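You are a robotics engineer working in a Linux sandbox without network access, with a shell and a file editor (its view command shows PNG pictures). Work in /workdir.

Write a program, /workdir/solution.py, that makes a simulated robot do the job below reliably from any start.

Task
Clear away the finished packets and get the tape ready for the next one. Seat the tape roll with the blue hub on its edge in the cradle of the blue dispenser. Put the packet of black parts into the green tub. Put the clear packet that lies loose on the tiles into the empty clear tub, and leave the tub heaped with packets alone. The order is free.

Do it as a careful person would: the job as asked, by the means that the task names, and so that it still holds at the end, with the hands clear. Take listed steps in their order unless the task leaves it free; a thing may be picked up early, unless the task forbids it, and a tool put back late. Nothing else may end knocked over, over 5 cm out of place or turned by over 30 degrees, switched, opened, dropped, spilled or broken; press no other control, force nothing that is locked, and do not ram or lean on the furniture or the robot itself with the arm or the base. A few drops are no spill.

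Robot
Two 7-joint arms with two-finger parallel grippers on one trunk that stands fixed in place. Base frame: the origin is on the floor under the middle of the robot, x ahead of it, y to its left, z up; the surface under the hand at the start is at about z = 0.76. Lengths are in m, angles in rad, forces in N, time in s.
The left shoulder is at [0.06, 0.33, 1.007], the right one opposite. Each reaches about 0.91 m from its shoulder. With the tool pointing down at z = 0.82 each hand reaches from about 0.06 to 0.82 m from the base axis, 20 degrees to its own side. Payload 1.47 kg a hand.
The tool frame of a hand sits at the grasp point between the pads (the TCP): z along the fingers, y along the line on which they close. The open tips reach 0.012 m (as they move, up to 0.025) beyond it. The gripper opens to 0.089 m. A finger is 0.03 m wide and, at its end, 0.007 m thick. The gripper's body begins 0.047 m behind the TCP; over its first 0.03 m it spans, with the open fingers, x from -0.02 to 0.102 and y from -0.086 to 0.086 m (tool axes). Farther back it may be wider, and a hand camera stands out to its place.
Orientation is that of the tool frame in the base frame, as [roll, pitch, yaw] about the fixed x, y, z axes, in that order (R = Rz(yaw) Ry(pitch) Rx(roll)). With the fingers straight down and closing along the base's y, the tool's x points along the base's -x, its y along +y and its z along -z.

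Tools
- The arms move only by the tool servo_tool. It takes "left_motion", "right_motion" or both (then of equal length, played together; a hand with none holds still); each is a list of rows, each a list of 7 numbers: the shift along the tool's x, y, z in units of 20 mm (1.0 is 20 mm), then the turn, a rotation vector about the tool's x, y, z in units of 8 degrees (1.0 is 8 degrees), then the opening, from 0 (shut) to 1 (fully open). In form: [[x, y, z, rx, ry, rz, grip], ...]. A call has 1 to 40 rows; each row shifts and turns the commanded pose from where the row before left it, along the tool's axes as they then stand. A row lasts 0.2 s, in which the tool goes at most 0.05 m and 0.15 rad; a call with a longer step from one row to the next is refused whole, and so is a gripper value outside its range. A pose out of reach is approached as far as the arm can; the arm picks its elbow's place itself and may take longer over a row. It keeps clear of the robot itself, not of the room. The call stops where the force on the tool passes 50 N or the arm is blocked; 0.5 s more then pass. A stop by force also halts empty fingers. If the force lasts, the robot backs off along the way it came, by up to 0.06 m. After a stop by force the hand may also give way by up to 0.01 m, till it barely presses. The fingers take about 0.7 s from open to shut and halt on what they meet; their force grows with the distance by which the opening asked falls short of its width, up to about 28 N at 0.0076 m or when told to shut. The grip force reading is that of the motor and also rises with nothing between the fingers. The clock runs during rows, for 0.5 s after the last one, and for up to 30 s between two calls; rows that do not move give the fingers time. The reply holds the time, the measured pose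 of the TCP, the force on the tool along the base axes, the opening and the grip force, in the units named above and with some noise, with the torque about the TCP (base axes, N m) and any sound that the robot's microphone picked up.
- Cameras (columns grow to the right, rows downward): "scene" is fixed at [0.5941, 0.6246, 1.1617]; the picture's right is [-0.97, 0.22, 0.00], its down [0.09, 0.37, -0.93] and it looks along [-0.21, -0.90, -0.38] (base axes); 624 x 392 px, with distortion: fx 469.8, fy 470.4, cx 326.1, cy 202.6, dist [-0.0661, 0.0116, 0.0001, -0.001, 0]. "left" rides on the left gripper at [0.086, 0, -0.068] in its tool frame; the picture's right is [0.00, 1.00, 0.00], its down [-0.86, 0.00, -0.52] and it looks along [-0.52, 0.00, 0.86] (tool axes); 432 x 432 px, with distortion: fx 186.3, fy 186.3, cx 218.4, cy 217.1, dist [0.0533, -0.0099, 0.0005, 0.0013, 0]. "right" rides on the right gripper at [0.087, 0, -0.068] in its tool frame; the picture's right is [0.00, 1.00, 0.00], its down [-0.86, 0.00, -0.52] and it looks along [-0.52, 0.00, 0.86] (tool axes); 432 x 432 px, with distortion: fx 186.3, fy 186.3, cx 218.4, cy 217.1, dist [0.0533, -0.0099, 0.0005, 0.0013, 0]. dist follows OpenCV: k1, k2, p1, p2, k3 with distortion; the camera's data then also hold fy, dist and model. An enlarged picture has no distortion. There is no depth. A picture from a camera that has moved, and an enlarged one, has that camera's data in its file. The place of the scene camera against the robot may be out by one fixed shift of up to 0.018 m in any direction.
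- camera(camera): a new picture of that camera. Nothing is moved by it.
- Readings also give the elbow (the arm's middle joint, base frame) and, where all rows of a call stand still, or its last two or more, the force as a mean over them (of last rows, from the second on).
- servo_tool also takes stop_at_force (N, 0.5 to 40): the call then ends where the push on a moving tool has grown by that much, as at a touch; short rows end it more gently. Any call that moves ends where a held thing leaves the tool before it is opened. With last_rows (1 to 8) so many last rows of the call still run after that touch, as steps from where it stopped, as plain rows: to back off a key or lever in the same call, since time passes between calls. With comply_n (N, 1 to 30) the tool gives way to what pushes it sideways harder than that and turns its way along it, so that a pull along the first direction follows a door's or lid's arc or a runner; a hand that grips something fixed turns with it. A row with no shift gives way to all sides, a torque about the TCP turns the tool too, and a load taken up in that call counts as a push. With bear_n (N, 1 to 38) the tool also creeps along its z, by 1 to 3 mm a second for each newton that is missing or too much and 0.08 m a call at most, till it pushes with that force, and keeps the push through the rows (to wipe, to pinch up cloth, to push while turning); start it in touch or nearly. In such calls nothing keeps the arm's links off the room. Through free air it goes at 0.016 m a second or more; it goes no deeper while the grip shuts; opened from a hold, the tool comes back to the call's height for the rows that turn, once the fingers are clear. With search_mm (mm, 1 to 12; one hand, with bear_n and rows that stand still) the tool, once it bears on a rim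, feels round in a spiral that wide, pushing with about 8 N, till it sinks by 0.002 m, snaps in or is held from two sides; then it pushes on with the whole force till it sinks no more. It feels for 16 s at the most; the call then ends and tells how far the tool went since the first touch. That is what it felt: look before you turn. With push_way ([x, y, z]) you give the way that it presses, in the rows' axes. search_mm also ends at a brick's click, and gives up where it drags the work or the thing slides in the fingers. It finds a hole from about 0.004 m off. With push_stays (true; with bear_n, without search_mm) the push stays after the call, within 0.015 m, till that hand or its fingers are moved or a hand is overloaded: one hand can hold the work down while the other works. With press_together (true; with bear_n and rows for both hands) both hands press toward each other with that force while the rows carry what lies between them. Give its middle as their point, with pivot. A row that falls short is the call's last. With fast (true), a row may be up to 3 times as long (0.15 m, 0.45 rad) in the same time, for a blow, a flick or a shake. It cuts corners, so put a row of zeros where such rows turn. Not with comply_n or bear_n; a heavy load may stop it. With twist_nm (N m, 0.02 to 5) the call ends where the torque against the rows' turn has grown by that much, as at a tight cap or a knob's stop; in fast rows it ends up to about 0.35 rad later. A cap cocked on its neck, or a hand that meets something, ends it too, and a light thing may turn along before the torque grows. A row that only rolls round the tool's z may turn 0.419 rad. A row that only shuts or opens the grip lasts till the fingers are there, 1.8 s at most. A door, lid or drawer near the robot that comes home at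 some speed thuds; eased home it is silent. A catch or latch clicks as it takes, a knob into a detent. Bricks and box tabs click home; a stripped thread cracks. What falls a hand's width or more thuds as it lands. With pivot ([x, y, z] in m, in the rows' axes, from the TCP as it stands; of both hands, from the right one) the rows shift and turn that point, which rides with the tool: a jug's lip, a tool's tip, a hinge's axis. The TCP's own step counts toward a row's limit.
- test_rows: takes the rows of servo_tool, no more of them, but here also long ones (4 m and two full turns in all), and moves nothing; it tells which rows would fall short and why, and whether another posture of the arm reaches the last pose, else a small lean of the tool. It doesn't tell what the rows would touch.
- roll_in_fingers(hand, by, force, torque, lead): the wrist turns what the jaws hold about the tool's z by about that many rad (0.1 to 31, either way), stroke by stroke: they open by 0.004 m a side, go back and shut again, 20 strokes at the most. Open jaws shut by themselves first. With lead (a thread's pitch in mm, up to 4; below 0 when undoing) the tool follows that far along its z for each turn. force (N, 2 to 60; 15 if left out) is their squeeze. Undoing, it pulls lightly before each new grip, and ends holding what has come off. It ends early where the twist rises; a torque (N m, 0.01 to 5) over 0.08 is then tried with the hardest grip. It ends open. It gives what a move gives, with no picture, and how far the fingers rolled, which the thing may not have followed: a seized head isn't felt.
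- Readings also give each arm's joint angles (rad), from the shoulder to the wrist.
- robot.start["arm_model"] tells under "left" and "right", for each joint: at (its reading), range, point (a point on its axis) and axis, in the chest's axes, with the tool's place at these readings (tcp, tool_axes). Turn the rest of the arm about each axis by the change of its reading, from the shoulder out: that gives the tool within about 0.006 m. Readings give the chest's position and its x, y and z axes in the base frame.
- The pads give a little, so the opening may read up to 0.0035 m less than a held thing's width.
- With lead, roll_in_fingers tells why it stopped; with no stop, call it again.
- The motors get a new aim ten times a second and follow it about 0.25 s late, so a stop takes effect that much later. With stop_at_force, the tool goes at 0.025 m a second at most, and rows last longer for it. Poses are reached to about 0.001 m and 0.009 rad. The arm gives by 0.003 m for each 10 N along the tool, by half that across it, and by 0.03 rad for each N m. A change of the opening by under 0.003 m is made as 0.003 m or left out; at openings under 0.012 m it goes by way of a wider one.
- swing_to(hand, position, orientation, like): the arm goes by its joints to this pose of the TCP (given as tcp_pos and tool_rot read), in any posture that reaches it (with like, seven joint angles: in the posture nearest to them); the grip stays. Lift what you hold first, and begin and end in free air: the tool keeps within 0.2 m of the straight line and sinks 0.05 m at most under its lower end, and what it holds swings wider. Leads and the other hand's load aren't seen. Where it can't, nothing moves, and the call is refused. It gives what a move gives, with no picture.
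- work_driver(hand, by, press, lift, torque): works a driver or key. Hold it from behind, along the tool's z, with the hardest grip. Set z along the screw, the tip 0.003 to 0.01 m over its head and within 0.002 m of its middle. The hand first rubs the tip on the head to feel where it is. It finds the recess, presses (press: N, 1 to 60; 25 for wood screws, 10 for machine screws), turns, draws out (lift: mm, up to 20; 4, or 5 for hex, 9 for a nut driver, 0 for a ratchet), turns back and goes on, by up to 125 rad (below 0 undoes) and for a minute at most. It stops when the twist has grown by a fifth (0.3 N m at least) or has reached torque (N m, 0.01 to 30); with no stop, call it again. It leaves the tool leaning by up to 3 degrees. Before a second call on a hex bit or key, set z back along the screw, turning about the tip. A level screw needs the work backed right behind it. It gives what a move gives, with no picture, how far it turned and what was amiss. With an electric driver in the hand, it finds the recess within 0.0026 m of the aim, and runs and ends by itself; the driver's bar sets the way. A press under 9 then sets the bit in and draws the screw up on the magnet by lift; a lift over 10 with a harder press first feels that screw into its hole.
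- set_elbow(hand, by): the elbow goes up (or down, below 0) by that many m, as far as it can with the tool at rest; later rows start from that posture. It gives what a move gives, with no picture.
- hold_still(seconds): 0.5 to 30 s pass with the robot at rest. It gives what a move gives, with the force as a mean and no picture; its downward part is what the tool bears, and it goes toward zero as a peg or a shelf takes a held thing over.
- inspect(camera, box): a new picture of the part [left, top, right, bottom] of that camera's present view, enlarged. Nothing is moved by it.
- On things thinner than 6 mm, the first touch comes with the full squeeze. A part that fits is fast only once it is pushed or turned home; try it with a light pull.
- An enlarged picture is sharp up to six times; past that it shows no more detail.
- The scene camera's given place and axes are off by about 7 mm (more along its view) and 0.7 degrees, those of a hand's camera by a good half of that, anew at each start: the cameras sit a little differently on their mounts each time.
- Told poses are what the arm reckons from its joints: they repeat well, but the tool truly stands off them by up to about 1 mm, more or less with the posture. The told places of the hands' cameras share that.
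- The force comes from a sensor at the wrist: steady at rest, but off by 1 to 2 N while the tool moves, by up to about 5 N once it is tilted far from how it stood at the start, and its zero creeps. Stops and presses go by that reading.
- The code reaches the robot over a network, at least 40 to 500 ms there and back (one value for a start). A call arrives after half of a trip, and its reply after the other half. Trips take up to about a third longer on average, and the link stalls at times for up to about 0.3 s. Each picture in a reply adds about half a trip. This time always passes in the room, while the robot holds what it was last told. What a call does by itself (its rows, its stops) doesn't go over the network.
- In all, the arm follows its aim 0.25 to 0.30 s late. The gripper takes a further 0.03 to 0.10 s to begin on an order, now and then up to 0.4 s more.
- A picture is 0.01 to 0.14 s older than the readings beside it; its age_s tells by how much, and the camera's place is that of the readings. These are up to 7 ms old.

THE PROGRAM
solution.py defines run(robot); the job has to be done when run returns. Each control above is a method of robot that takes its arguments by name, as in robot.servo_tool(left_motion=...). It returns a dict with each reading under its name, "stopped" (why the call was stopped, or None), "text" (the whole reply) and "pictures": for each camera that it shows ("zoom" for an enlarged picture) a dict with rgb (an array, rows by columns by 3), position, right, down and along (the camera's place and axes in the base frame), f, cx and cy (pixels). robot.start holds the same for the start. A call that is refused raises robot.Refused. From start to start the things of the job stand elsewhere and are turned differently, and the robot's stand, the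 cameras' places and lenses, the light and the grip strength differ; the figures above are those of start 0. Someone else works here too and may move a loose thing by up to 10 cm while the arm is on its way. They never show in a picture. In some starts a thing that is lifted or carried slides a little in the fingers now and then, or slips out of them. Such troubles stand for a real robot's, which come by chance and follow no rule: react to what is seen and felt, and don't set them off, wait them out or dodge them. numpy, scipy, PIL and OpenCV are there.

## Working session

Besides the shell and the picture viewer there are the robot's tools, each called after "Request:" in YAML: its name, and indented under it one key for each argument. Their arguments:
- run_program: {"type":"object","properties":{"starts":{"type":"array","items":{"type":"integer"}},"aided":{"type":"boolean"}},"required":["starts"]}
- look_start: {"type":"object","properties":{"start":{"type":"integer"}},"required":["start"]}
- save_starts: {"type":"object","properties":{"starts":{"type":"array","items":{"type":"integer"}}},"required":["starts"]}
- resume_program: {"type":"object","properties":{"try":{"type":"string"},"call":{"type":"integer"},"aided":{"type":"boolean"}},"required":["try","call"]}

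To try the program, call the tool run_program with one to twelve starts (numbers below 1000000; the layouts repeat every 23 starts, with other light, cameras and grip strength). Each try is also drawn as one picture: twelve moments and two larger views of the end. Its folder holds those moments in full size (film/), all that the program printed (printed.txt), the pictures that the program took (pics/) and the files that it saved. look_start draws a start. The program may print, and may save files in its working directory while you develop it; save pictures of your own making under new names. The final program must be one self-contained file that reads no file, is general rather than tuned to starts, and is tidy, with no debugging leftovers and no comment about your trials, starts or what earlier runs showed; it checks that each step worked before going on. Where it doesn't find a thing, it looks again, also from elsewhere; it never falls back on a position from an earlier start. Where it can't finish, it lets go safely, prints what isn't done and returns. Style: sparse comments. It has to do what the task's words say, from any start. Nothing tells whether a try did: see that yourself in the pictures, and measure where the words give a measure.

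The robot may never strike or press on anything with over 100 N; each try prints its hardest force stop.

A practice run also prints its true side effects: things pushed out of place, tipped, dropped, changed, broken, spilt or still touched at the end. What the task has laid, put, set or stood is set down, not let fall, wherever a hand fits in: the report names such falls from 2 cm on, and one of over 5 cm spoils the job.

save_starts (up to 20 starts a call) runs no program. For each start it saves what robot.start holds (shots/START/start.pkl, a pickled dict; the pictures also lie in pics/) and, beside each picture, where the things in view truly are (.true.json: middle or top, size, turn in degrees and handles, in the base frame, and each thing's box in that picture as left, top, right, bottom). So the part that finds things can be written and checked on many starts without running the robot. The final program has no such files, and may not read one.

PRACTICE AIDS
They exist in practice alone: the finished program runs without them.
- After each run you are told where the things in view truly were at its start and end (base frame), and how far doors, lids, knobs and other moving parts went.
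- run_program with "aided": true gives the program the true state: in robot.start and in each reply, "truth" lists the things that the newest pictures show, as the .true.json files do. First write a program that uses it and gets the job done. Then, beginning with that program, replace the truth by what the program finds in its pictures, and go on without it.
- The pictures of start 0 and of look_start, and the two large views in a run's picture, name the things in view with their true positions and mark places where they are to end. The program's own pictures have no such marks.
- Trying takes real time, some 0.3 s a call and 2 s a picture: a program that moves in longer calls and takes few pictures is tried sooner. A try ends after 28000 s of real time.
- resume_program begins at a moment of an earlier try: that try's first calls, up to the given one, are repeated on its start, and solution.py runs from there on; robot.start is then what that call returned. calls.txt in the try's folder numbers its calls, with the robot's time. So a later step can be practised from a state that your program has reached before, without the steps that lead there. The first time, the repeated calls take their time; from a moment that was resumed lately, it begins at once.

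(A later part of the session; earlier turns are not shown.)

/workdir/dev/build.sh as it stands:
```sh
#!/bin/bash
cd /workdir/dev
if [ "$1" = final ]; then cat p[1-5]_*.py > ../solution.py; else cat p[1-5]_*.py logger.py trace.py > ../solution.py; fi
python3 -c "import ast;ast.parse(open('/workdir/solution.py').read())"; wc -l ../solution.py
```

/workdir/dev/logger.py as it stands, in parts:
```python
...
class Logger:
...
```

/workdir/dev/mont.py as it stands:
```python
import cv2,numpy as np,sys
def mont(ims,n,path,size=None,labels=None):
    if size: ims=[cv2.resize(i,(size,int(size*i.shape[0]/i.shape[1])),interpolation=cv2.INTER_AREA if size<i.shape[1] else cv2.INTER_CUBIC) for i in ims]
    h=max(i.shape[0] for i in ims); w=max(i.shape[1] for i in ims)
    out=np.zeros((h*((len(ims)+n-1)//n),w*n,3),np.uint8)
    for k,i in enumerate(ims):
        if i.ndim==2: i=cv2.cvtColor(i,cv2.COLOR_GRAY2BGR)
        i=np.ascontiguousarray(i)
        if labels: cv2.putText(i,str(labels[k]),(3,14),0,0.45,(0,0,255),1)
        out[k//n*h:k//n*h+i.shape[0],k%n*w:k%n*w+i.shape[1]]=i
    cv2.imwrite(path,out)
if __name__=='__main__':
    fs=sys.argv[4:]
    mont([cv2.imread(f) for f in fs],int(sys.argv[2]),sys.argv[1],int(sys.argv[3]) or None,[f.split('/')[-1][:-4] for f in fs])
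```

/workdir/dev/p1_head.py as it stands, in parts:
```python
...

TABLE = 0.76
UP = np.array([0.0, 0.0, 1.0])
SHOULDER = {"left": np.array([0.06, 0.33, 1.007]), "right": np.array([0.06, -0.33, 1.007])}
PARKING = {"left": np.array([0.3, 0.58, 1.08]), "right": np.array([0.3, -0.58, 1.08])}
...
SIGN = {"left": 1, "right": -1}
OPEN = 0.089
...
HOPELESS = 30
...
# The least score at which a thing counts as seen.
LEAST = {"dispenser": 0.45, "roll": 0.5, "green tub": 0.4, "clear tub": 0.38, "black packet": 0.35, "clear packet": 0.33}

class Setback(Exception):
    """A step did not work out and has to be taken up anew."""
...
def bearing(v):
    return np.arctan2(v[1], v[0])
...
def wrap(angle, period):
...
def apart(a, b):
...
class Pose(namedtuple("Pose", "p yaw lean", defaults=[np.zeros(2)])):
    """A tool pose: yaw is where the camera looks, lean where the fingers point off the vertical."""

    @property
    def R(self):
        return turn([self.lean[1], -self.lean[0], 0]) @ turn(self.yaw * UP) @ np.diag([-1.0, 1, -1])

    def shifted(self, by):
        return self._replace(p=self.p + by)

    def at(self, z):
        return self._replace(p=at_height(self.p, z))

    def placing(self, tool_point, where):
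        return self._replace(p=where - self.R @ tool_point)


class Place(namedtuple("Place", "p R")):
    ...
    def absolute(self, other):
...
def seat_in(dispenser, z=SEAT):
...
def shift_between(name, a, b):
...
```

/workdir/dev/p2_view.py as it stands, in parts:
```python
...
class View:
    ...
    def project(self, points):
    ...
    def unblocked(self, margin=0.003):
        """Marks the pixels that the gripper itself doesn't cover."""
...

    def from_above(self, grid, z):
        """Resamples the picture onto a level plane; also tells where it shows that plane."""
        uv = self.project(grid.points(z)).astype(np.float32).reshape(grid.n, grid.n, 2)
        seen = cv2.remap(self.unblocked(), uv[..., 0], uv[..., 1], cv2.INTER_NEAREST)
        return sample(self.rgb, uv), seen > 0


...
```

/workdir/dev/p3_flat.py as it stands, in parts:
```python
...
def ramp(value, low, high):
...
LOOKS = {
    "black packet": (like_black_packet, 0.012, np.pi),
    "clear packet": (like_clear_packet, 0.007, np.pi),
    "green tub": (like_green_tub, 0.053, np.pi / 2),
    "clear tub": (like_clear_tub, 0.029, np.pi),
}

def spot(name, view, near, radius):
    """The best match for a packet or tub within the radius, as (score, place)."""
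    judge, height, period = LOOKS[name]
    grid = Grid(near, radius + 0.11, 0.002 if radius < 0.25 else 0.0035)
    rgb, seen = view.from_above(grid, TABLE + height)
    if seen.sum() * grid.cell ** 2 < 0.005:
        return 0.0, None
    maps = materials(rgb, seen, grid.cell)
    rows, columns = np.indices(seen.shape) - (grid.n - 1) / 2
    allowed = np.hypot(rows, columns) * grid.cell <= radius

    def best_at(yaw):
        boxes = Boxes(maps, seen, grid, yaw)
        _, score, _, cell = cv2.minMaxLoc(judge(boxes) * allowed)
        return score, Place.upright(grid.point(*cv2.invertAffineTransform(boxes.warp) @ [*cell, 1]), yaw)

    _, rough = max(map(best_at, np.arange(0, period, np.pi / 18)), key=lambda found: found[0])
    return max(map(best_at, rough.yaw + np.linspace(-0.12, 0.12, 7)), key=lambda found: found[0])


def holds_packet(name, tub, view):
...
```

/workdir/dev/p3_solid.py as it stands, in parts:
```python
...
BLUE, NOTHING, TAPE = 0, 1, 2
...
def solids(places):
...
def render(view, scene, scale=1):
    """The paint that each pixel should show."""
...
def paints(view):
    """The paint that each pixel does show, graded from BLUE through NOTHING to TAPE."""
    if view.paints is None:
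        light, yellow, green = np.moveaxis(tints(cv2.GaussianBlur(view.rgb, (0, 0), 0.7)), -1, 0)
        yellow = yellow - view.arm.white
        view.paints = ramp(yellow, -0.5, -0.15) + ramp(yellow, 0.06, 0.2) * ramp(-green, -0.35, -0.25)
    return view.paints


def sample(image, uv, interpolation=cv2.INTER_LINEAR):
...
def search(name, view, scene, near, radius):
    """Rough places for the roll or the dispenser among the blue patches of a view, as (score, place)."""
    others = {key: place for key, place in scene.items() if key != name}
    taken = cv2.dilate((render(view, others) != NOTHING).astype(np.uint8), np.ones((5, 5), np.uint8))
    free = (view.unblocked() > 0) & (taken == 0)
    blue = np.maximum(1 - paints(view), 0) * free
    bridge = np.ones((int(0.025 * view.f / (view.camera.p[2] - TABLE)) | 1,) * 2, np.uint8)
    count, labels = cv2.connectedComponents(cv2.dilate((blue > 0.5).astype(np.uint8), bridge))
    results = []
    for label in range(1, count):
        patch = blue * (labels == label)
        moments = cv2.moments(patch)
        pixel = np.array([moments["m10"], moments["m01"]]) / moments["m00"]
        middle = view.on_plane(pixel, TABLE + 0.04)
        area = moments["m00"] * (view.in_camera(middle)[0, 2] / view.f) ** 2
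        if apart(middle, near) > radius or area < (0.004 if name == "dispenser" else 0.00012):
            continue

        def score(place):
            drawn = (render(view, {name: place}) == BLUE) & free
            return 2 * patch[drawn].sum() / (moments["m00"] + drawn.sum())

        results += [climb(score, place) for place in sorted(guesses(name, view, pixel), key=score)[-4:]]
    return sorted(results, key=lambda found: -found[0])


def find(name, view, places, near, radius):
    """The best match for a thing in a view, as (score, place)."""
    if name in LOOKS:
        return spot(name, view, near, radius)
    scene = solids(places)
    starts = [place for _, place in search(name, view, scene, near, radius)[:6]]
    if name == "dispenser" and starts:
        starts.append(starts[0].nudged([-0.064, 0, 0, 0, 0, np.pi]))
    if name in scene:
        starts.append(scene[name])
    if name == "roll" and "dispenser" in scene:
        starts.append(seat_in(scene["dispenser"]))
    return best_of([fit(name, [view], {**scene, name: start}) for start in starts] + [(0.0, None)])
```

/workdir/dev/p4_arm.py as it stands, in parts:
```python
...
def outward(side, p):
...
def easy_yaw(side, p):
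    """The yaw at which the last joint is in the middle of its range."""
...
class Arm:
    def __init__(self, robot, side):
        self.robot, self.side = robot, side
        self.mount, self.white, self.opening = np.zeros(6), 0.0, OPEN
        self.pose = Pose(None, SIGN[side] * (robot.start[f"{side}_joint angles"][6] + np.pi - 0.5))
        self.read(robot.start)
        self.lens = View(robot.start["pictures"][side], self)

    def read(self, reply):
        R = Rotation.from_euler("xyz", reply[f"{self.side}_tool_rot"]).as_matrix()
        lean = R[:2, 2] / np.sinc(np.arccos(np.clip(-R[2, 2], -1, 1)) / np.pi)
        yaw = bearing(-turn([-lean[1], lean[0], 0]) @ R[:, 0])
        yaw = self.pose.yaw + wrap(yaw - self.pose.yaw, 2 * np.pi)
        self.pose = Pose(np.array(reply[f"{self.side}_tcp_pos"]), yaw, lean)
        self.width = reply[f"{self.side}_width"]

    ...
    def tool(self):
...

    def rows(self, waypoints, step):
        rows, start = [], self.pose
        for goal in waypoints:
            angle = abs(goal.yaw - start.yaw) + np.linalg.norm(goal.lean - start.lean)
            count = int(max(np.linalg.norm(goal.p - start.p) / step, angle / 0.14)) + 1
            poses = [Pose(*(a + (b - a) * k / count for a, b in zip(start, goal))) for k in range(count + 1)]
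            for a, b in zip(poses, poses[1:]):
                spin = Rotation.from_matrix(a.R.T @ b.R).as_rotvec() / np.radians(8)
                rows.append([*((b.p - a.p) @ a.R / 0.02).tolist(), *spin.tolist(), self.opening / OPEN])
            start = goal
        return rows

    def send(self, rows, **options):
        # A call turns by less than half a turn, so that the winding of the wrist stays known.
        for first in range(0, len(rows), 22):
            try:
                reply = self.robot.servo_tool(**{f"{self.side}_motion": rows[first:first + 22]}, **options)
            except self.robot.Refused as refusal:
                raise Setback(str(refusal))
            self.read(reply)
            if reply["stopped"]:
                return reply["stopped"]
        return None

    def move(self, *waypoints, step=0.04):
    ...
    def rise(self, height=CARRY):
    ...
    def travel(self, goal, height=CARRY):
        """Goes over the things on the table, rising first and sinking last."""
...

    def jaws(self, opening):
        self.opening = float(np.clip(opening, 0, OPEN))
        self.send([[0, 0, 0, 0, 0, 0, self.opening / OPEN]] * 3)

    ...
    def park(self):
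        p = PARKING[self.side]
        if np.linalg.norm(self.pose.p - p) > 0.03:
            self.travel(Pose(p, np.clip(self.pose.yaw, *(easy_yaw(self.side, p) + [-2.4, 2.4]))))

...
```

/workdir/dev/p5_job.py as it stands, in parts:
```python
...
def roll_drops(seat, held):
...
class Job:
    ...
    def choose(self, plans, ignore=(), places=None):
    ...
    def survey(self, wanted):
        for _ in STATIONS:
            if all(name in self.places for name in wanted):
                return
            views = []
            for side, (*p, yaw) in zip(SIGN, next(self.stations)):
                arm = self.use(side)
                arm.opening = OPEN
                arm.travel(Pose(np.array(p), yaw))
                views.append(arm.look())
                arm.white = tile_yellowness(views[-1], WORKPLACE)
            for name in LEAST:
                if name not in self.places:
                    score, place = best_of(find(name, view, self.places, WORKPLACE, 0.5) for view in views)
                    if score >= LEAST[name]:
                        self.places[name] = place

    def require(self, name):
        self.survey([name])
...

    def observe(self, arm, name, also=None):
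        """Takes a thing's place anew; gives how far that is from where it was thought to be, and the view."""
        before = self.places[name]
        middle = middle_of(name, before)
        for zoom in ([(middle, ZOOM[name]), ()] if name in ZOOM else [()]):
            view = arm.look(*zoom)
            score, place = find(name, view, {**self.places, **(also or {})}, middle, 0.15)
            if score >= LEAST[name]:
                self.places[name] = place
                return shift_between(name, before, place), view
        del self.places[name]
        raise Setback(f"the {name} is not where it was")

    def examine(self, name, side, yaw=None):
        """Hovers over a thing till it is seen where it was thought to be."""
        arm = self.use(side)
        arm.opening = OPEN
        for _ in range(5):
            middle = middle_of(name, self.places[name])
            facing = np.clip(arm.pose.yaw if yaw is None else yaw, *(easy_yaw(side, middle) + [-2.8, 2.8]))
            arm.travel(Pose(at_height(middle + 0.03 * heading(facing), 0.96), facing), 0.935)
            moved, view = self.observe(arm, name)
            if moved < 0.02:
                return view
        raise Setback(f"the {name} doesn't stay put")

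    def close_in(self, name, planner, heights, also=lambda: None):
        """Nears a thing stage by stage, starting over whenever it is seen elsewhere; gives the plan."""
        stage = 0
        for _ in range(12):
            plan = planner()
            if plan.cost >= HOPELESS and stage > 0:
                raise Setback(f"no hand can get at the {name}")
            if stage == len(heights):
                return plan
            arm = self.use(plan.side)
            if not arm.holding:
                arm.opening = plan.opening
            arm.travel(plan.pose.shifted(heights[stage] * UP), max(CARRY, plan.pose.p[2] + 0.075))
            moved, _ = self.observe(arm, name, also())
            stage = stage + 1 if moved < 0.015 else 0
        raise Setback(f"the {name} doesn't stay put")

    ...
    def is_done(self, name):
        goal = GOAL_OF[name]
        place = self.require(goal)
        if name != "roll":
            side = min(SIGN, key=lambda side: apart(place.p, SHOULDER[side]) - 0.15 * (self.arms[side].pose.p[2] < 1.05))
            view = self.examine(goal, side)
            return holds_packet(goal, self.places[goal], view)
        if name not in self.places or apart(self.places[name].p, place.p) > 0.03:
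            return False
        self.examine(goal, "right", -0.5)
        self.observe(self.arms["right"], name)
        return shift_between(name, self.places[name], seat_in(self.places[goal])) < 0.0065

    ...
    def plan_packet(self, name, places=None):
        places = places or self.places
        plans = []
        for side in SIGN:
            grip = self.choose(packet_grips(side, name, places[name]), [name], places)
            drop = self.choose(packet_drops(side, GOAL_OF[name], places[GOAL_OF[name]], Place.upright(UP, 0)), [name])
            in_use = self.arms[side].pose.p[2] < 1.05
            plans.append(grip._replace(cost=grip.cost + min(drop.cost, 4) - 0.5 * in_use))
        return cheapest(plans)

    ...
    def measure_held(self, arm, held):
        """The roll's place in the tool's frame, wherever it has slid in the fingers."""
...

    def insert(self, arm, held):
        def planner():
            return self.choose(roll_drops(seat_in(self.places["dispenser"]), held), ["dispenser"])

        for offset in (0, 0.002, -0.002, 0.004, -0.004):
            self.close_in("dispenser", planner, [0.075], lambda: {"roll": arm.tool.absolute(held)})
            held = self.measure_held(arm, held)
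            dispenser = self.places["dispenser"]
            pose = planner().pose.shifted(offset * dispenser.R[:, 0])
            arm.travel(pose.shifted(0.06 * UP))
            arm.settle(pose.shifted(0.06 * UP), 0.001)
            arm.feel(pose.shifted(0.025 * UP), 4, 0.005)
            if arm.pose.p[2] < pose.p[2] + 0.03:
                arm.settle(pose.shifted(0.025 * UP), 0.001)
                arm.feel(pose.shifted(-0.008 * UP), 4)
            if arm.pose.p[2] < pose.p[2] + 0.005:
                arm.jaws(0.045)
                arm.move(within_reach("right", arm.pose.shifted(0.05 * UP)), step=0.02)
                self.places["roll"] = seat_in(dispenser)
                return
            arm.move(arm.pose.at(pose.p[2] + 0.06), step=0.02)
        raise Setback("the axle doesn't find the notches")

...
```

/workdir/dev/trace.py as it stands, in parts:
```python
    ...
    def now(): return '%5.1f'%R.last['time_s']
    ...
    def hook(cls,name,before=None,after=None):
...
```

```bash
cd /workdir/dev && cat logger.py trace.py off.py
```

```text
import pickle
NAMES={'sleeve packet':('black packet',np.pi/2),'clear tab packet':('clear packet',0),'green tub':('green tub',0),'clear five-packet tub':('clear tub',np.pi/2)}
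def true_places(truth):
    out={}
    for t in truth:
        if t['name'] in NAMES:
            n,off=NAMES[t['name']]
            if 'yaw' in t: yaw=np.radians(t['yaw'])+off
            else:
                c=np.array([v for k,v in t.items() if 'corner' in k][0])[:,:2]; c=c-c.mean(0); yaw=bearing(np.linalg.svd(c)[2][0])
            out[n]=Place.upright(t['centre'],yaw)
        elif t['name']=='tape dispenser cradle':
            yaw=np.radians(t['yaw'])+np.pi; out['dispenser']=Place.upright(np.array(t['top']),yaw)
        elif t['name']=='tape roll':
            out['roll']=Place.upright(t['centre'],np.radians(t['yaw']),t['centre'][2])
    return out
class Logger:
    def __init__(s,robot): s.r=robot; s.start=robot.start; s.Refused=robot.Refused; s.log=[]; s.tag=''; s.last=robot.start; s.T=true_places(robot.start.get('truth',[]))
    def __getattr__(s,name):
        def call(**kw):
            rep=getattr(s.r,name)(**kw)
            if 'time_s' in rep: s.last=rep
            if rep.get('truth'):
                new=true_places(rep['truth'])
                for n in new:
                    if n in s.T and apart(new[n].p,s.T[n].p)>0.012 and not (s.last['left_width']<0.03 or s.last['right_width']<0.03): print('MOVED',n,s.T[n].p,new[n].p,'at',s.tag)
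                s.T.update(new)
            if name in('camera','inspect'):
                side=kw['camera']; pic=list(rep['pictures'].values())[0]
                s.log.append(dict(tag=s.tag,side=side,pic=pic,tcp=s.last[side+'_tcp_pos'],rot=s.last[side+'_tool_rot'],width=s.last[side+'_width'],truth=rep.get('truth'),t=s.last['time_s']))
            return rep
        return call

np.set_printoptions(precision=3,suppress=True,linewidth=200)
import time as _time, traceback as _tb
_plain_run=run
def run(robot):
    R=Logger(robot); T=R.T
    def now(): return '%5.1f'%R.last['time_s']
    def err(n,p):
        if n not in T or p is None: return ''
        per=2*np.pi if n=='dispenser' else np.pi/2 if n=='green tub' else np.pi
        return 'err %s %.0f'%((T[n].local(p.p)*1000).round(1),np.degrees(wrap(p.yaw-T[n].yaw,per)))
    g=globals(); f0=g['find']
    def find_(n,v,places,near,rad):
        s,p=f0(n,v,places,near,rad); print(now(),'  find',n,v.arm.side[0],'z%.2f'%v.tool.p[2],'#%d'%(len(R.log)-1),'%.2f'%s,p.p if p else None,'%.0f'%np.degrees(p.yaw) if p else '',err(n,p)); return s,p
    g['find']=find_
    def hook(cls,name,before=None,after=None):
        f=getattr(cls,name)
        def w(self,*a,**k):
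            if before: before(self,*a,**k)
            r=f(self,*a,**k)
            if after: after(self,r,*a,**k)
            return r
        setattr(cls,name,w)
    def tag(t): R.tag=t
    hook(Job,'attend_to',lambda s,n:(print(now(),'ATTEND',n),tag(n)),lambda s,r,n:print(now(),'->',n,r))
    hook(Job,'survey',lambda s,w:tag('survey'))
    hook(Job,'observe',lambda s,a,n,also=None:tag(('held ' if a.holding else 'see ')+n))
    hook(Job,'calibrate',None,lambda s,r:print(now(),'CAL',(s.arms['right'].mount*1000).round(1),err('dispenser',s.places['dispenser']),'white %.2f'%s.arms['right'].white))
    hook(Job,'close_in',None,lambda s,r,n,*a,**k:print(now(),' PLAN',n,r.side,'c%.1f'%r.cost,r.pose.p,'yaw %.2f'%r.pose.yaw,'lean',r.pose.lean,'op',r.opening))
    hook(Job,'measure_held',lambda s,a,h:tag('held roll'),lambda s,r,a,h:print(now(),' HELD',(r.p*1000).round(1),r.R[:,1],err('roll',a.tool.absolute(r))))
    hook(Job,'stand_up',lambda s,*a:print(now(),'STANDUP'))
    hook(Job,'pass_on',lambda s,*a:print(now(),'PASSON'))
    hook(Arm,'jaws',None,lambda s,r,o:print(now(),' JAWS %.3f w %.4f'%(o,s.width)))
    hook(Arm,'feel',None,lambda s,r,goal,*a,**k:print(now(),' FEEL short by %.1f'%((s.pose.p[2]-goal.p[2])*1000),'z %.4f'%s.pose.p[2],R.last[s.side+'_contact_force']))
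    def moved(s,r,*w,**k):
        e=np.linalg.norm(s.pose.p-w[-1].p); a=abs(s.pose.R-w[-1].R).max()
        if e>0.003 or a>0.03: print(now(),' SHORT',s.side,w[-1].p,'yaw %.2f'%w[-1].yaw,w[-1].lean,'e %.3f a %.2f'%(e,a),R.last[s.side+'_joint angles'])
    hook(Arm,'move',None,moved)
    def sent(s,r,*a,**k):
        for l in R.last['text'].split('\n'):
            if 'sound' in l or 'heard' in l: print(now(),' SOUND',l)
    hook(Arm,'send',None,sent)
    try: _plain_run(R)
    except Exception: print(_tb.format_exc())
    finally: print(now(),'END cpu %.0f'%_time.process_time()); pickle.dump(R.log,open('log.pkl','wb'))
import sys,glob,pickle,os,time
sys.path.insert(0,'/workdir/dev')
from mont import mont
src=''.join(open(f).read() for f in sorted(glob.glob('/workdir/dev/p[1-5]_*.py')))+open('/workdir/dev/logger.py').read()+'\nTUB_FOR={k:v for k,v in GOAL_OF.items() if k!="roll"}'
exec(compile(src,'all','exec'),globals())
np.set_printoptions(precision=4,suppress=True,linewidth=200)
class FakeArm:
    def __init__(s): s.mount=np.zeros(6); s.width=0.089
def load(path):
    log=pickle.load(open(path,'rb')); arms={'left':FakeArm(),'right':FakeArm()}; out=[]; T={}
    for e in log:
        a=arms[e['side']]; a.width=e['width']
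        a.tool=Place(np.array(e['tcp']),Rotation.from_euler('xyz',e['rot']).as_matrix()); v=View(e['pic'],a)
        if e['truth']: T={**T,**true_places(e['truth'])}
        v.tag=e['tag']; v.T=T; v.side=e['side']; v.truth=e['truth']; v.zoom=v.dist is None or not np.any(v.dist); v.t=e['t']; out.append(v)
    for sd,a in arms.items():
        v=[v for v in out if v.side==sd and not v.zoom][0]; t=tints(v.rgb)[:216]; a.white=np.median(t[t[...,0]>np.median(t[...,0])][:,1])
    return out
LOGS=sorted(glob.glob('/workdir/runs/*/log.pkl'))
def bgr(a): return np.clip(a,0,255).astype(np.uint8)[...,::-1].copy()
def gray(a,lo,hi): return (np.clip((a-lo)/(hi-lo),0,1)*255).astype(np.uint8)
def nm(p): return p.split('/')[-2]

def overlay(v,scene,gain=1.0):
    im=bgr(255*(v.rgb/255)**0.75); r=render(v,scene)
    e=cv2.morphologyEx(r,cv2.MORPH_GRADIENT,np.ones((2,2),np.uint8))>0; im[e]=(0,0,255); return im
import json
class FR:
    def __init__(s,st): s.start=st
def shot(k):
    st=pickle.load(open(f'/workdir/shots/{k}/start.pkl','rb')); T={}
    for f in glob.glob(f'/workdir/shots/{k}/pics/*.true.json'):
        j=json.load(open(f)); T.update(true_places(j if isinstance(j,list) else j['things']))
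    V={s:Arm(FR(st),s).lens for s in SIGN}
    for v in V.values(): v.arm.white=tile_yellowness(v,WORKPLACE) if v.side_ok() else 0
    return V,T
View.side_ok=lambda v: v.from_above(Grid(WORKPLACE,0.25,0.005),TABLE)[1].sum()>50
SHOTS=sorted(int(p.split('/')[-1]) for p in glob.glob('/workdir/shots/*'))
def visible(v,place,name):
    L,W,H=SIZE.get(name,(0.1,0.06,0.05)); pts=place.world([[a*L/2,b*W/2,H] for a in np.linspace(-1,1,5) for b in np.linspace(-1,1,5)])
    return sample(v.unblocked(),v.project(pts)[None],cv2.INTER_NEAREST)[0].astype(float)[((v.project(pts)>0)&(v.project(pts)<432)).all(1)].sum()/25
```

```bash
cd /workdir/dev && cp -r ../dev /tmp/dev_backup_$(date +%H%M) && python3 - <<'EOF'
import re
def sub(f,a,b,n=1):
    s=open(f).read(); assert s.count(a)>=1,(f,a); open(f,'w').write(s.replace(a,b) if n==0 else s.replace(a,b,n))
# 1 paints
sub('p3_solid.py','ramp(yellow, -0.5, -0.15)','ramp(yellow, -0.2, -0.065)')
# 4 masks
sub('p1_head.py','"clear tub": 0.38','"clear tub": 0.44')
sub('p1_head.py','TABLE = 0.76\n','TABLE, FAR_EDGE = 0.76, 0.86\n')
sub('p2_view.py','''    def from_above(self, grid, z):
        """Resamples the picture onto a level plane; also tells where it shows that plane."""
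        uv = self.project(grid.points(z)).astype(np.float32).reshape(grid.n, grid.n, 2)
        seen = cv2.remap(self.unblocked(), uv[..., 0], uv[..., 1], cv2.INTER_NEAREST)
        return sample(self.rgb, uv), seen > 0
''','''    def clear_of(self, scene):
        """Marks the pixels that neither the gripper nor a thing of the scene covers."""
        taken = cv2.dilate((render(self, scene) != NOTHING).astype(np.uint8), np.ones((5, 5), np.uint8))
        return self.unblocked() * (1 - taken)

    def from_above(self, grid, z, scene=()):
        """Resamples the picture onto a level plane; also tells where it shows that plane."""
        points = grid.points(z)
        uv = self.project(points).astype(np.float32).reshape(grid.n, grid.n, 2)
        seen = cv2.remap(self.clear_of(scene), uv[..., 0], uv[..., 1], cv2.INTER_NEAREST) > 0
        return sample(self.rgb, uv), seen & (points[:, 0] < FAR_EDGE).reshape(seen.shape)
''')
sub('p3_flat.py','def spot(name, view, near, radius):','def spot(name, view, scene, near, radius):')
sub('p3_flat.py','view.from_above(grid, TABLE + height)','view.from_above(grid, TABLE + height, scene)')
sub('p3_solid.py','''    others = {key: place for key, place in scene.items() if key != name}
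    taken = cv2.dilate((render(view, others) != NOTHING).astype(np.uint8), np.ones((5, 5), np.uint8))
    free = (view.unblocked() > 0) & (taken == 0)
''','''    free = view.clear_of({key: place for key, place in scene.items() if key != name}) > 0
''')
sub('p3_solid.py','''    if name in LOOKS:
        return spot(name, view, near, radius)
    scene = solids(places)
''','''    scene = solids(places)
    if name in LOOKS:
        return spot(name, view, scene, near, radius)
''')
# 3 swing
sub('p4_arm.py','''        self.pose = Pose(None, SIGN[side] * (robot.start[f"{side}_joint angles"][6] + np.pi - 0.5))
        self.read(robot.start)
''','''        self.read(robot.start)
''')
sub('p4_arm.py','''        R = Rotation.from_euler("xyz", reply[f"{self.side}_tool_rot"]).as_matrix()
''','''        p = np.array(reply[f"{self.side}_tcp_pos"])
        R = Rotation.from_euler("xyz", reply[f"{self.side}_tool_rot"]).as_matrix()
''')
sub('p4_arm.py','''        yaw = self.pose.yaw + wrap(yaw - self.pose.yaw, 2 * np.pi)
        self.pose = Pose(np.array(reply[f"{self.side}_tcp_pos"]), yaw, lean)
''','''        wound = easy_yaw(self.side, p) + SIGN[self.side] * reply[f"{self.side}_joint angles"][6]
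        self.pose = Pose(p, wound + wrap(yaw - wound, 2 * np.pi), lean)
''')
sub('p4_arm.py','''        # A call turns by less than half a turn, so that the winding of the wrist stays known.
        for first in range(0, len(rows), 22):''','''        for first in range(0, len(rows), 40):''')
sub('p4_arm.py','rows[first:first + 22]','rows[first:first + 40]')
sub('p4_arm.py','''    def jaws(self, opening):''','''    def swing(self, goal):
        """Goes to a pose high over the table and ends with the elbow up, which leaves the joints most room."""
        self.rise(1.02)
        sign, aim = SIGN[self.side], bearing(goal.p - SHOULDER[self.side])
        joints = [-sign * aim, -0.26, 0, 1.9, 0, 1.5, sign * (goal.yaw - easy_yaw(self.side, goal.p))]
        angles = Rotation.from_matrix(goal.R).as_euler("xyz").tolist()
        with suppress(self.robot.Refused):
            self.read(self.robot.swing_to(hand=self.side, position=goal.p.tolist(), orientation=angles, like=joints))
        if np.linalg.norm(self.pose.p - goal.p) > 0.02 or self.opening != OPEN:
            self.opening = OPEN
            self.travel(goal)

    def jaws(self, opening):''')
sub('p5_job.py','''                arm.opening = OPEN
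                arm.travel(Pose(np.array(p), yaw))
''','''                arm.swing(Pose(np.array(p), yaw))
''')
# 2 insert
sub('p5_job.py','def observe(self, arm, name, also=None):','def observe(self, arm, name, also=None, slack=0.0):')
sub('p5_job.py','''                self.places[name] = place
                return shift_between(name, before, place), view
''','''                moved = shift_between(name, before, place)
                if moved > slack:
                    self.places[name] = place
                return moved, view
''')
sub('p5_job.py','''        for offset in (0, 0.002, -0.002, 0.004, -0.004):
            self.close_in("dispenser", planner, [0.075], lambda: {"roll": arm.tool.absolute(held)})
            held = self.measure_held(arm, held)
            dispenser = self.places["dispenser"]
            pose = planner().pose.shifted(offset * dispenser.R[:, 0])
''','''        for offset in (0, 0.002, -0.002, 0.004, -0.004):
            self.hover_over_cradle(arm, held)
            held = self.measure_held(arm, held)
            dispenser = self.places["dispenser"]
            pose = self.plan_seating(held).shifted(offset * dispenser.R[:, 0])
''')
sub('p5_job.py','''    def insert(self, arm, held):
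        def planner():
            return self.choose(roll_drops(seat_in(self.places["dispenser"]), held), ["dispenser"])

''','''    def plan_seating(self, held):
        plan = self.choose(roll_drops(seat_in(self.places["dispenser"]), held), ["dispenser"])
        if plan.cost >= HOPELESS:
            raise Setback("the cradle is out of reach")
        return plan.pose

    def hover_over_cradle(self, arm, held):
        """From straight above the held roll hides much of the dispenser, so that view only shows a move."""
        for _ in range(5):
            for back, slack in ((0.07, 0.003), (0.0, 0.007)):
                pose = self.plan_seating(held)
                arm.travel(pose.shifted(0.075 * UP - back * outward("right", pose.p)), pose.p[2] + 0.075)
                moved, _ = self.observe(arm, "dispenser", {"roll": arm.tool.absolute(held)}, slack)
            if moved <= slack:
                return
        raise Setback("the dispenser doesn't stay put")

    def insert(self, arm, held):
''')
sub('p5_job.py','def close_in(self, name, planner, heights, also=lambda: None):','def close_in(self, name, planner, heights):')
sub('p5_job.py','self.observe(arm, name, also())','self.observe(arm, name)')
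sub('p5_job.py','''            side = min(SIGN, key=lambda side: apart(place.p, SHOULDER[side]) - 0.15 * (self.arms[side].pose.p[2] < 1.05))
            view = self.examine(goal, side)
            return holds_packet(goal, self.places[goal], view)
''','''            side = min(SIGN, key=lambda side: max(apart(place.p, SHOULDER[side]), 0.6) + 0.03 * self.arms[side].parked)
            view = self.examine(goal, side)
            filled = holds_packet(goal, self.places[goal], view)
            if filled:
                self.places[name] = self.places[goal]
            return filled
''')
sub('p5_job.py','''            in_use = self.arms[side].pose.p[2] < 1.05
            plans.append(grip._replace(cost=grip.cost + min(drop.cost, 4) - 0.5 * in_use))''','''            plans.append(grip._replace(cost=grip.cost + min(drop.cost, 4) + 0.5 * self.arms[side].parked))''')
sub('p4_arm.py','''    def rows(self, waypoints, step):''','''    @property
    def parked(self):
        return np.linalg.norm(self.pose.p - PARKING[self.side]) < 0.03

    def rows(self, waypoints, step):''')
sub('p4_arm.py','if np.linalg.norm(self.pose.p - p) > 0.03:','if not self.parked:')
# trace to file
s=open('trace.py').read()
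s=s.replace("    R=Logger(robot); T=R.T\n","    R=Logger(robot); T=R.T\n    import builtins as _b\n    _f=open('trace.txt','w')\n    def print(*a,**k): _b.print(*a,file=_f,flush=True)\n    def both(*a,**k): print(now(),'PRINT',*a); _b.print(now(),*a)\n    globals()['print']=both\n")
s=s.replace("lambda s,a,n,also=None:tag","lambda s,a,n,*x,**k:tag")
s=s.replace("except Exception: print(_tb.format_exc())","except Exception: both(_tb.format_exc())")
s=s.replace("finally: print(now(),'END","finally: both('END")
s=s.replace("    def moved(s,r,*w,**k):\n","    hook(Arm,'swing',None,lambda s,r,goal:print(now(),' SWING',s.side,s.pose.p,'yaw %.2f'%s.pose.yaw,R.last[s.side+'_joint angles']))\n    def moved(s,r,*w,**k):\n        j=R.last[s.side+'_joint angles']; print(now(),'    joints',s.side[0],np.array(j).round(2),'dev %.2f'%(s.pose.yaw-easy_yaw(s.side,s.pose.p)-SIGN[s.side]*j[6]))\n")
open('trace.py','w').write(s)
EOF
./build.sh; cat evalsearch.py evalflat.py; ls ../runs
```

```text
1282 ../solution.py
exec(open('/workdir/dev/off.py').read())
ims=[]
for p in LOGS:
    V=load(p)
    for v in V:
        if v.tag=='survey':
            t0=time.time(); T=v.T
            r=search('dispenser',v,{},[0.6,-0.1],0.45); s,pl=r[0] if r else (0,None)
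            line=f"{nm(p)} {v.side} disp"
            sc={}
            if pl is not None:
                line+=" %.2f %s %.0f"%(s,(T['dispenser'].local(pl.p)*1000).round()[:2],np.degrees(wrap(pl.yaw-T['dispenser'].yaw,2*np.pi)))
                line+=' alt '+str([(round(a,2),int(np.degrees(wrap(b.yaw-T['dispenser'].yaw,2*np.pi)))) for a,b in r[1:4]])
                if s>0.6: sc['dispenser']=pl
            r=search('roll',v,sc,[0.6,-0.1],0.45); s,pl=r[0] if r else (0,None)
            if pl is not None:
                line+=" roll %.2f %s %.0f up=%d"%(s,(T['roll'].local(pl.p)*1000).round(),np.degrees(wrap(pl.yaw-T['roll'].yaw,np.pi)),standing(pl)); sc['roll']=pl
            print(line,'%.1fs'%(time.time()-t0))
            if v.side=='right': ims.append(overlay(v,sc))
mont(ims[:8],4,'/tmp/a.png')
exec(open('/workdir/dev/off.py').read())
from collections import defaultdict
R=defaultdict(list); pat=sys.argv[1] if len(sys.argv)>1 else ''
def add(key,p,v,n,near,rad):
    s,pl=spot(n,v,near,rad); T=v.T[n]
    R[key].append((nm(p),s,apart(pl.p,T.p)*1000 if pl else 999,abs(np.degrees(wrap(pl.yaw-T.yaw,LOOKS[n][2]))) if pl else 99,pl.p[:2] if pl else None))
t0=time.time()
for p in LOGS:
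    if pat not in p: continue
    V=load(p)
    if os.path.exists(p[:-7]+'mount.npy'): [v for v in V if v.side=='right'][0].arm.mount=np.load(p[:-7]+'mount.npy')
    for v in V:
        for n in LOOKS:
            if v.tag=='survey': add((n,'survey',v.side),p,v,n,[0.5,-0.1],0.5)
            elif v.tag in('over '+n,'low '+n,'at '+n): add((n,v.tag.split()[0],v.zoom),p,v,n,v.T[n].p+[0.01,0.02,0],0.14)
            elif 'tub' in n and (v.tag=='in '+n or (v.tag.startswith('held ') and TUB_FOR.get(v.tag[5:])==n)): add((n,v.tag.split()[0],v.zoom,round(v.tool.p[2],1) if v.tag[0]=='i' else v.tool.p[2]>0.88),p,v,n,v.T[n].p+[0.01,0.02,0],0.14)
for k in sorted(R,key=str):
    a=np.array([r[1:4] for r in R[k]]); good=a[:,1]<20
    print(k,'n',len(a),'good',good.sum(),*(('score',np.percentile(a[good,0],[0,50,100]).round(2),'mm',np.percentile(a[good,1],[50,100]).round(1),'deg',np.percentile(a[good,2],[50,100]).round()) if good.any() else ()),'BAD',[(r[0][9:],round(r[1],2)) for r in R[k] if r[2]>=20 and r[1]>0.2])
print(time.time()-t0)
003_start2
004_start2
005_start2
006_start2
007_start11
007_start2
007_start4
007_start9
008_start2
009_start3
010_start0
010_start1
010_start10
010_start12
010_start13
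010_start14
010_start5
010_start6
010_start7
010_start8
011_start0
011_start2
```

```bash
cd /workdir/dev && sed -i 's/spot(n,v,near,rad)/spot(n,v,solids(v.T),near,rad)/' evalflat.py && python3 evalsearch.py 2>&1 | cut -c1-200 | head -50
```

```text
009_start3 left disp 0.98 [-6. -4.] 0 alt [(np.float64(0.98), 0), (np.float64(0.95), -179), (np.float64(0.94), -180)] 0.1s
009_start3 right disp 0.86 [-3.  0.] -3 alt [(np.float64(0.81), -176), (np.float64(0.81), -178), (np.float64(0.81), -180)] roll 0.91 [  2.  -2. -25.] 5 up=0 0.2s
010_start0 left disp 0.99 [-2. -1.] 2 alt [(np.float64(0.95), -177), (np.float64(0.93), -160), (np.float64(0.89), -147)] 0.2s
010_start0 right disp 0.90 [ 1. -3.] 2 alt [(np.float64(0.86), 179), (np.float64(0.86), -180), (np.float64(0.86), 178)] roll 0.92 [6. 1. 0.] 1 up=1 0.2s
010_start1 left disp 0.82 [4. 1.] -1 alt [(np.float64(0.72), 122), (np.float64(0.72), -57), (np.float64(0.72), 132)] roll 0.97 [ -1.  -1. -25.] -79 up=0 0.3s
010_start1 right disp 0.92 [-0. -2.] 1 alt [(np.float64(0.92), 0), (np.float64(0.92), 0), (np.float64(0.86), -174)] roll 0.78 [ 3. -1.  0.] -1 up=1 0.2s
010_start10 left disp 0.98 [-0.  5.] 2 alt [(np.float64(0.94), -177), (np.float64(0.93), -157), (np.float64(0.93), -158)] 0.2s
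010_start10 right disp 0.94 [-3.  0.] 0 alt [(np.float64(0.94), 1), (np.float64(0.9), -179), (np.float64(0.9), -180)] roll 0.81 [ 0. -1.  0.] -0 up=1 0.2s
010_start12 left disp 0.97 [ 4. 10.] 3 alt [(np.float64(0.97), 1), (np.float64(0.95), -174), (np.float64(0.95), -172)] 0.1s
010_start12 right disp 0.98 [ 6. -7.] 0 alt [(np.float64(0.97), 0), (np.float64(0.97), 0), (np.float64(0.93), -180)] roll 0.80 [-2. -3.  0.] 1 up=1 0.2s
010_start13 left disp 0.99 [-7. -5.] 0 alt [(np.float64(0.98), 0), (np.float64(0.95), -179), (np.float64(0.95), -180)] 0.1s
010_start13 right disp 0.98 [-1.  0.] -1 alt [(np.float64(0.98), -1), (np.float64(0.98), 0), (np.float64(0.9), -180)] roll 0.64 [ 2. -2.  0.] -3 up=1 0.2s
010_start14 left disp 0.83 [-4. -6.] 0 alt [(np.float64(0.81), -177), (np.float64(0.81), -178), (np.float64(0.78), 9)] roll 0.96 [ -7.   4. -25.] -35 up=0 0.3s
010_start14 right disp 0.98 [-3.  4.] 0 alt [(np.float64(0.97), 0), (np.float64(0.97), -3), (np.float64(0.91), -177)] roll 0.80 [ 5. -0.  0.] -3 up=1 0.2s
010_start5 left disp 0.98 [-1. -5.] 4 alt [(np.float64(0.93), -157), (np.float64(0.87), -137), (np.float64(0.8), 26)] 0.2s
010_start5 right disp 0.98 [1. 5.] 0 alt [(np.float64(0.98), -1), (np.float64(0.97), 1), (np.float64(0.93), -180)] roll 0.62 [ 5. -5.  0.] -1 up=1 0.2s
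010_start6 left disp 0.81 [11. 21.] -59 alt [(np.float64(0.81), -57), (np.float64(0.77), -112), (np.float64(0.75), 62)] roll 0.95 [-2.  8.  0.] 6 up=1 0.3s
010_start6 right disp 0.81 [ 0. 17.] 3 alt [(np.float64(0.81), 6), (np.float64(0.78), -172), (np.float64(0.76), 22)] roll 0.94 [  1.   3. -25.] -35 up=0 0.2s
010_start7 left disp 0.92 [-3.  1.] 0 alt [(np.float64(0.92), -1), (np.float64(0.89), -179), (np.float64(0.89), -180)] roll 0.80 [-4.  1.  0.] 2 up=1 0.2s
010_start7 right disp 0.98 [4. 4.] 2 alt [(np.float64(0.98), 0), (np.float64(0.98), 0), (np.float64(0.92), -180)] roll 0.89 [ 10.   3. -25.] -5 up=0 0.2s
010_start8 left disp 0.97 [-5. -0.] 4 alt [(np.float64(0.93), -160), (np.float64(0.87), -132), (np.float64(0.79), 29)] 0.2s
010_start8 right disp 0.98 [-1. -0.] 0 alt [(np.float64(0.98), 0), (np.float64(0.98), 0), (np.float64(0.93), -180)] roll 0.92 [ 2. -2.  0.] 3 up=1 0.2s
011_start0 left disp 0.97 [2. 0.] 0 alt [(np.float64(0.94), -7), (np.float64(0.94), -5), (np.float64(0.92), 4)] roll 0.97 [  2. -11. -25.] 25 up=0 0.5s
011_start0 right disp 0.89 [ 3. -6.] -2 alt [(np.float64(0.85), -180), (np.float64(0.85), -179), (np.float64(0.85), 179)] roll 0.91 [5. 2. 0.] -2 up=1 0.3s
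011_start0 left disp roll 0.93 [176.  67.   0.] -39 up=1 0.2s
011_start0 right disp 0.97 [-4.  1.] 1 alt [(np.float64(0.97), 0), (np.float64(0.95), -180), (np.float64(0.94), 178)] roll 0.80 [ 3. -3.  0.] 1 up=1 0.2s
011_start0 left disp roll 0.93 [144.  64.   0.] 70 up=1 0.1s
011_start0 right disp 0.99 [-1. -8.] 0 alt [(np.float64(0.97), 1), (np.float64(0.96), -180), (np.float64(0.96), 179)] roll 0.90 [ 0. -4.  0.] -2 up=1 0.2s
011_start0 left disp 0.98 [-2. -1.] 0 alt [(np.float64(0.95), -177), (np.float64(0.87), 14), (np.float64(0.85), -157)] 0.2s
011_start0 right disp 0.98 [ 2. -3.] 0 alt [(np.float64(0.98), 0), (np.float64(0.91), 178), (np.float64(0.91), -180)] roll 0.97 [ 4. -0.  0.] 1 up=1 0.2s
011_start2 left disp 0.97 [-3.  5.] 0 alt [(np.float64(0.97), 0), (np.float64(0.89), -176), (np.float64(0.88), -174)] roll 0.96 [ 5. -4.  0.] 4 up=1 0.3s
011_start2 right disp 0.98 [-3. -4.] -1 alt [(np.float64(0.98), 0), (np.float64(0.98), -1), (np.float64(0.93), -180)] roll 0.93 [4. 2. 0.] 1 up=1 0.2s
011_start2 left disp 0.97 [ 0. -0.] -3 alt [(np.float64(0.96), -3), (np.float64(0.96), -180), (np.float64(0.94), -170)] roll 0.66 [17. -1.  0.] -4 up=1 0.2s
011_start2 right disp 0.97 [ 4. -4.] -1 alt [(np.float64(0.96), 0), (np.float64(0.96), -1), (np.float64(0.95), -180)] roll 0.95 [5. 3. 0.] -2 up=1 0.2s
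```

Request:
run_program:
  starts: [1,3]
  aided: true

```text
start 1: the program ran to its end; ended at 199 s after 129 calls; force stops 0; side effects: none; picture: runs/015_start1/film.png
truly, at the start (base frame, m): tape roll middle [0.614, -0.184, 0.806], turned 38.0 degrees; tape dispenser cradle top [0.73, -0.12, 0.772], turned -90.0 degrees; sleeve packet middle [0.392, -0.147, 0.774], turned 8.0 degrees; green tub middle [0.382, 0.1, 0.787], turned -141.0 degrees; clear tab packet middle [0.638, -0.038, 0.769], turned 71.0 degrees; clear five-packet tub middle [0.612, 0.202, 0.775], turned 7.0 degrees
truly, at the end (base frame, m): tape roll middle [0.731, -0.119, 0.818], turned 90.0 degrees; tape dispenser cradle top [0.73, -0.12, 0.772], turned -90.0 degrees; sleeve packet middle [0.384, 0.097, 0.778]; green tub middle [0.383, 0.099, 0.787], turned -141.0 degrees; clear tab packet middle [0.608, 0.202, 0.772]; clear five-packet tub middle [0.612, 0.202, 0.775], turned 7.0 degrees
truly, parts that move: carton flap turns from 0 (shut) to 80 (open) degrees: -0.1 at the start, -0.1 to -0.1 on the way, -0.1 at the end
 78.0 MOVED clear packet [ 0.638 -0.038  0.76 ] [0.629 0.016 0.76 ] at see clear packet
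 80.6 MOVED clear packet [0.629 0.016 0.76 ] [0.626 0.028 0.76 ] at see clear packet
 80.6 clear packet: the clear packet has moved
125.0 roll: the roll is not where it was
199.5 Done: both packets are in their tubs and the roll is seated.
199.5 END cpu 16

start 3: the program ran to its end; ended at 196 s after 101 calls; force stops 0; side effects: none; picture: runs/015_start3/film.png
truly, at the start (base frame, m): tape roll middle [0.642, -0.273, 0.806], turned -94.0 degrees; tape dispenser cradle top [0.73, -0.12, 0.772], turned -90.0 degrees; sleeve packet middle [0.381, -0.049, 0.774], turned 138.0 degrees; green tub middle [0.459, 0.193, 0.787], turned 17.0 degrees; clear tab packet middle [0.605, 0.009, 0.769], turned -76.0 degrees; clear five-packet tub middle [0.658, 0.225, 0.775], turned -90.0 degrees; tape strip middle [0.73, -0.202, 0.836], turned -90.0 degrees; blue tape dispenser middle [0.73, -0.152, 0.798], turned -90.0 degrees
truly, at the end (base frame, m): tape roll middle [0.731, -0.12, 0.818], turned -90.0 degrees; tape dispenser cradle top [0.73, -0.12, 0.772], turned -90.0 degrees; sleeve packet middle [0.466, 0.192, 0.778]; green tub middle [0.459, 0.192, 0.787], turned 17.0 degrees; clear tab packet middle [0.657, 0.222, 0.772]; clear five-packet tub middle [0.657, 0.225, 0.775], turned -90.0 degrees
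truly, parts that move: carton flap turns from 0 (shut) to 80 (open) degrees: -0.1 at the start, -0.1 to -0.1 on the way, -0.1 at the end
195.9 Done: both packets are in their tubs and the roll is seated.
195.9 END cpu 13
```

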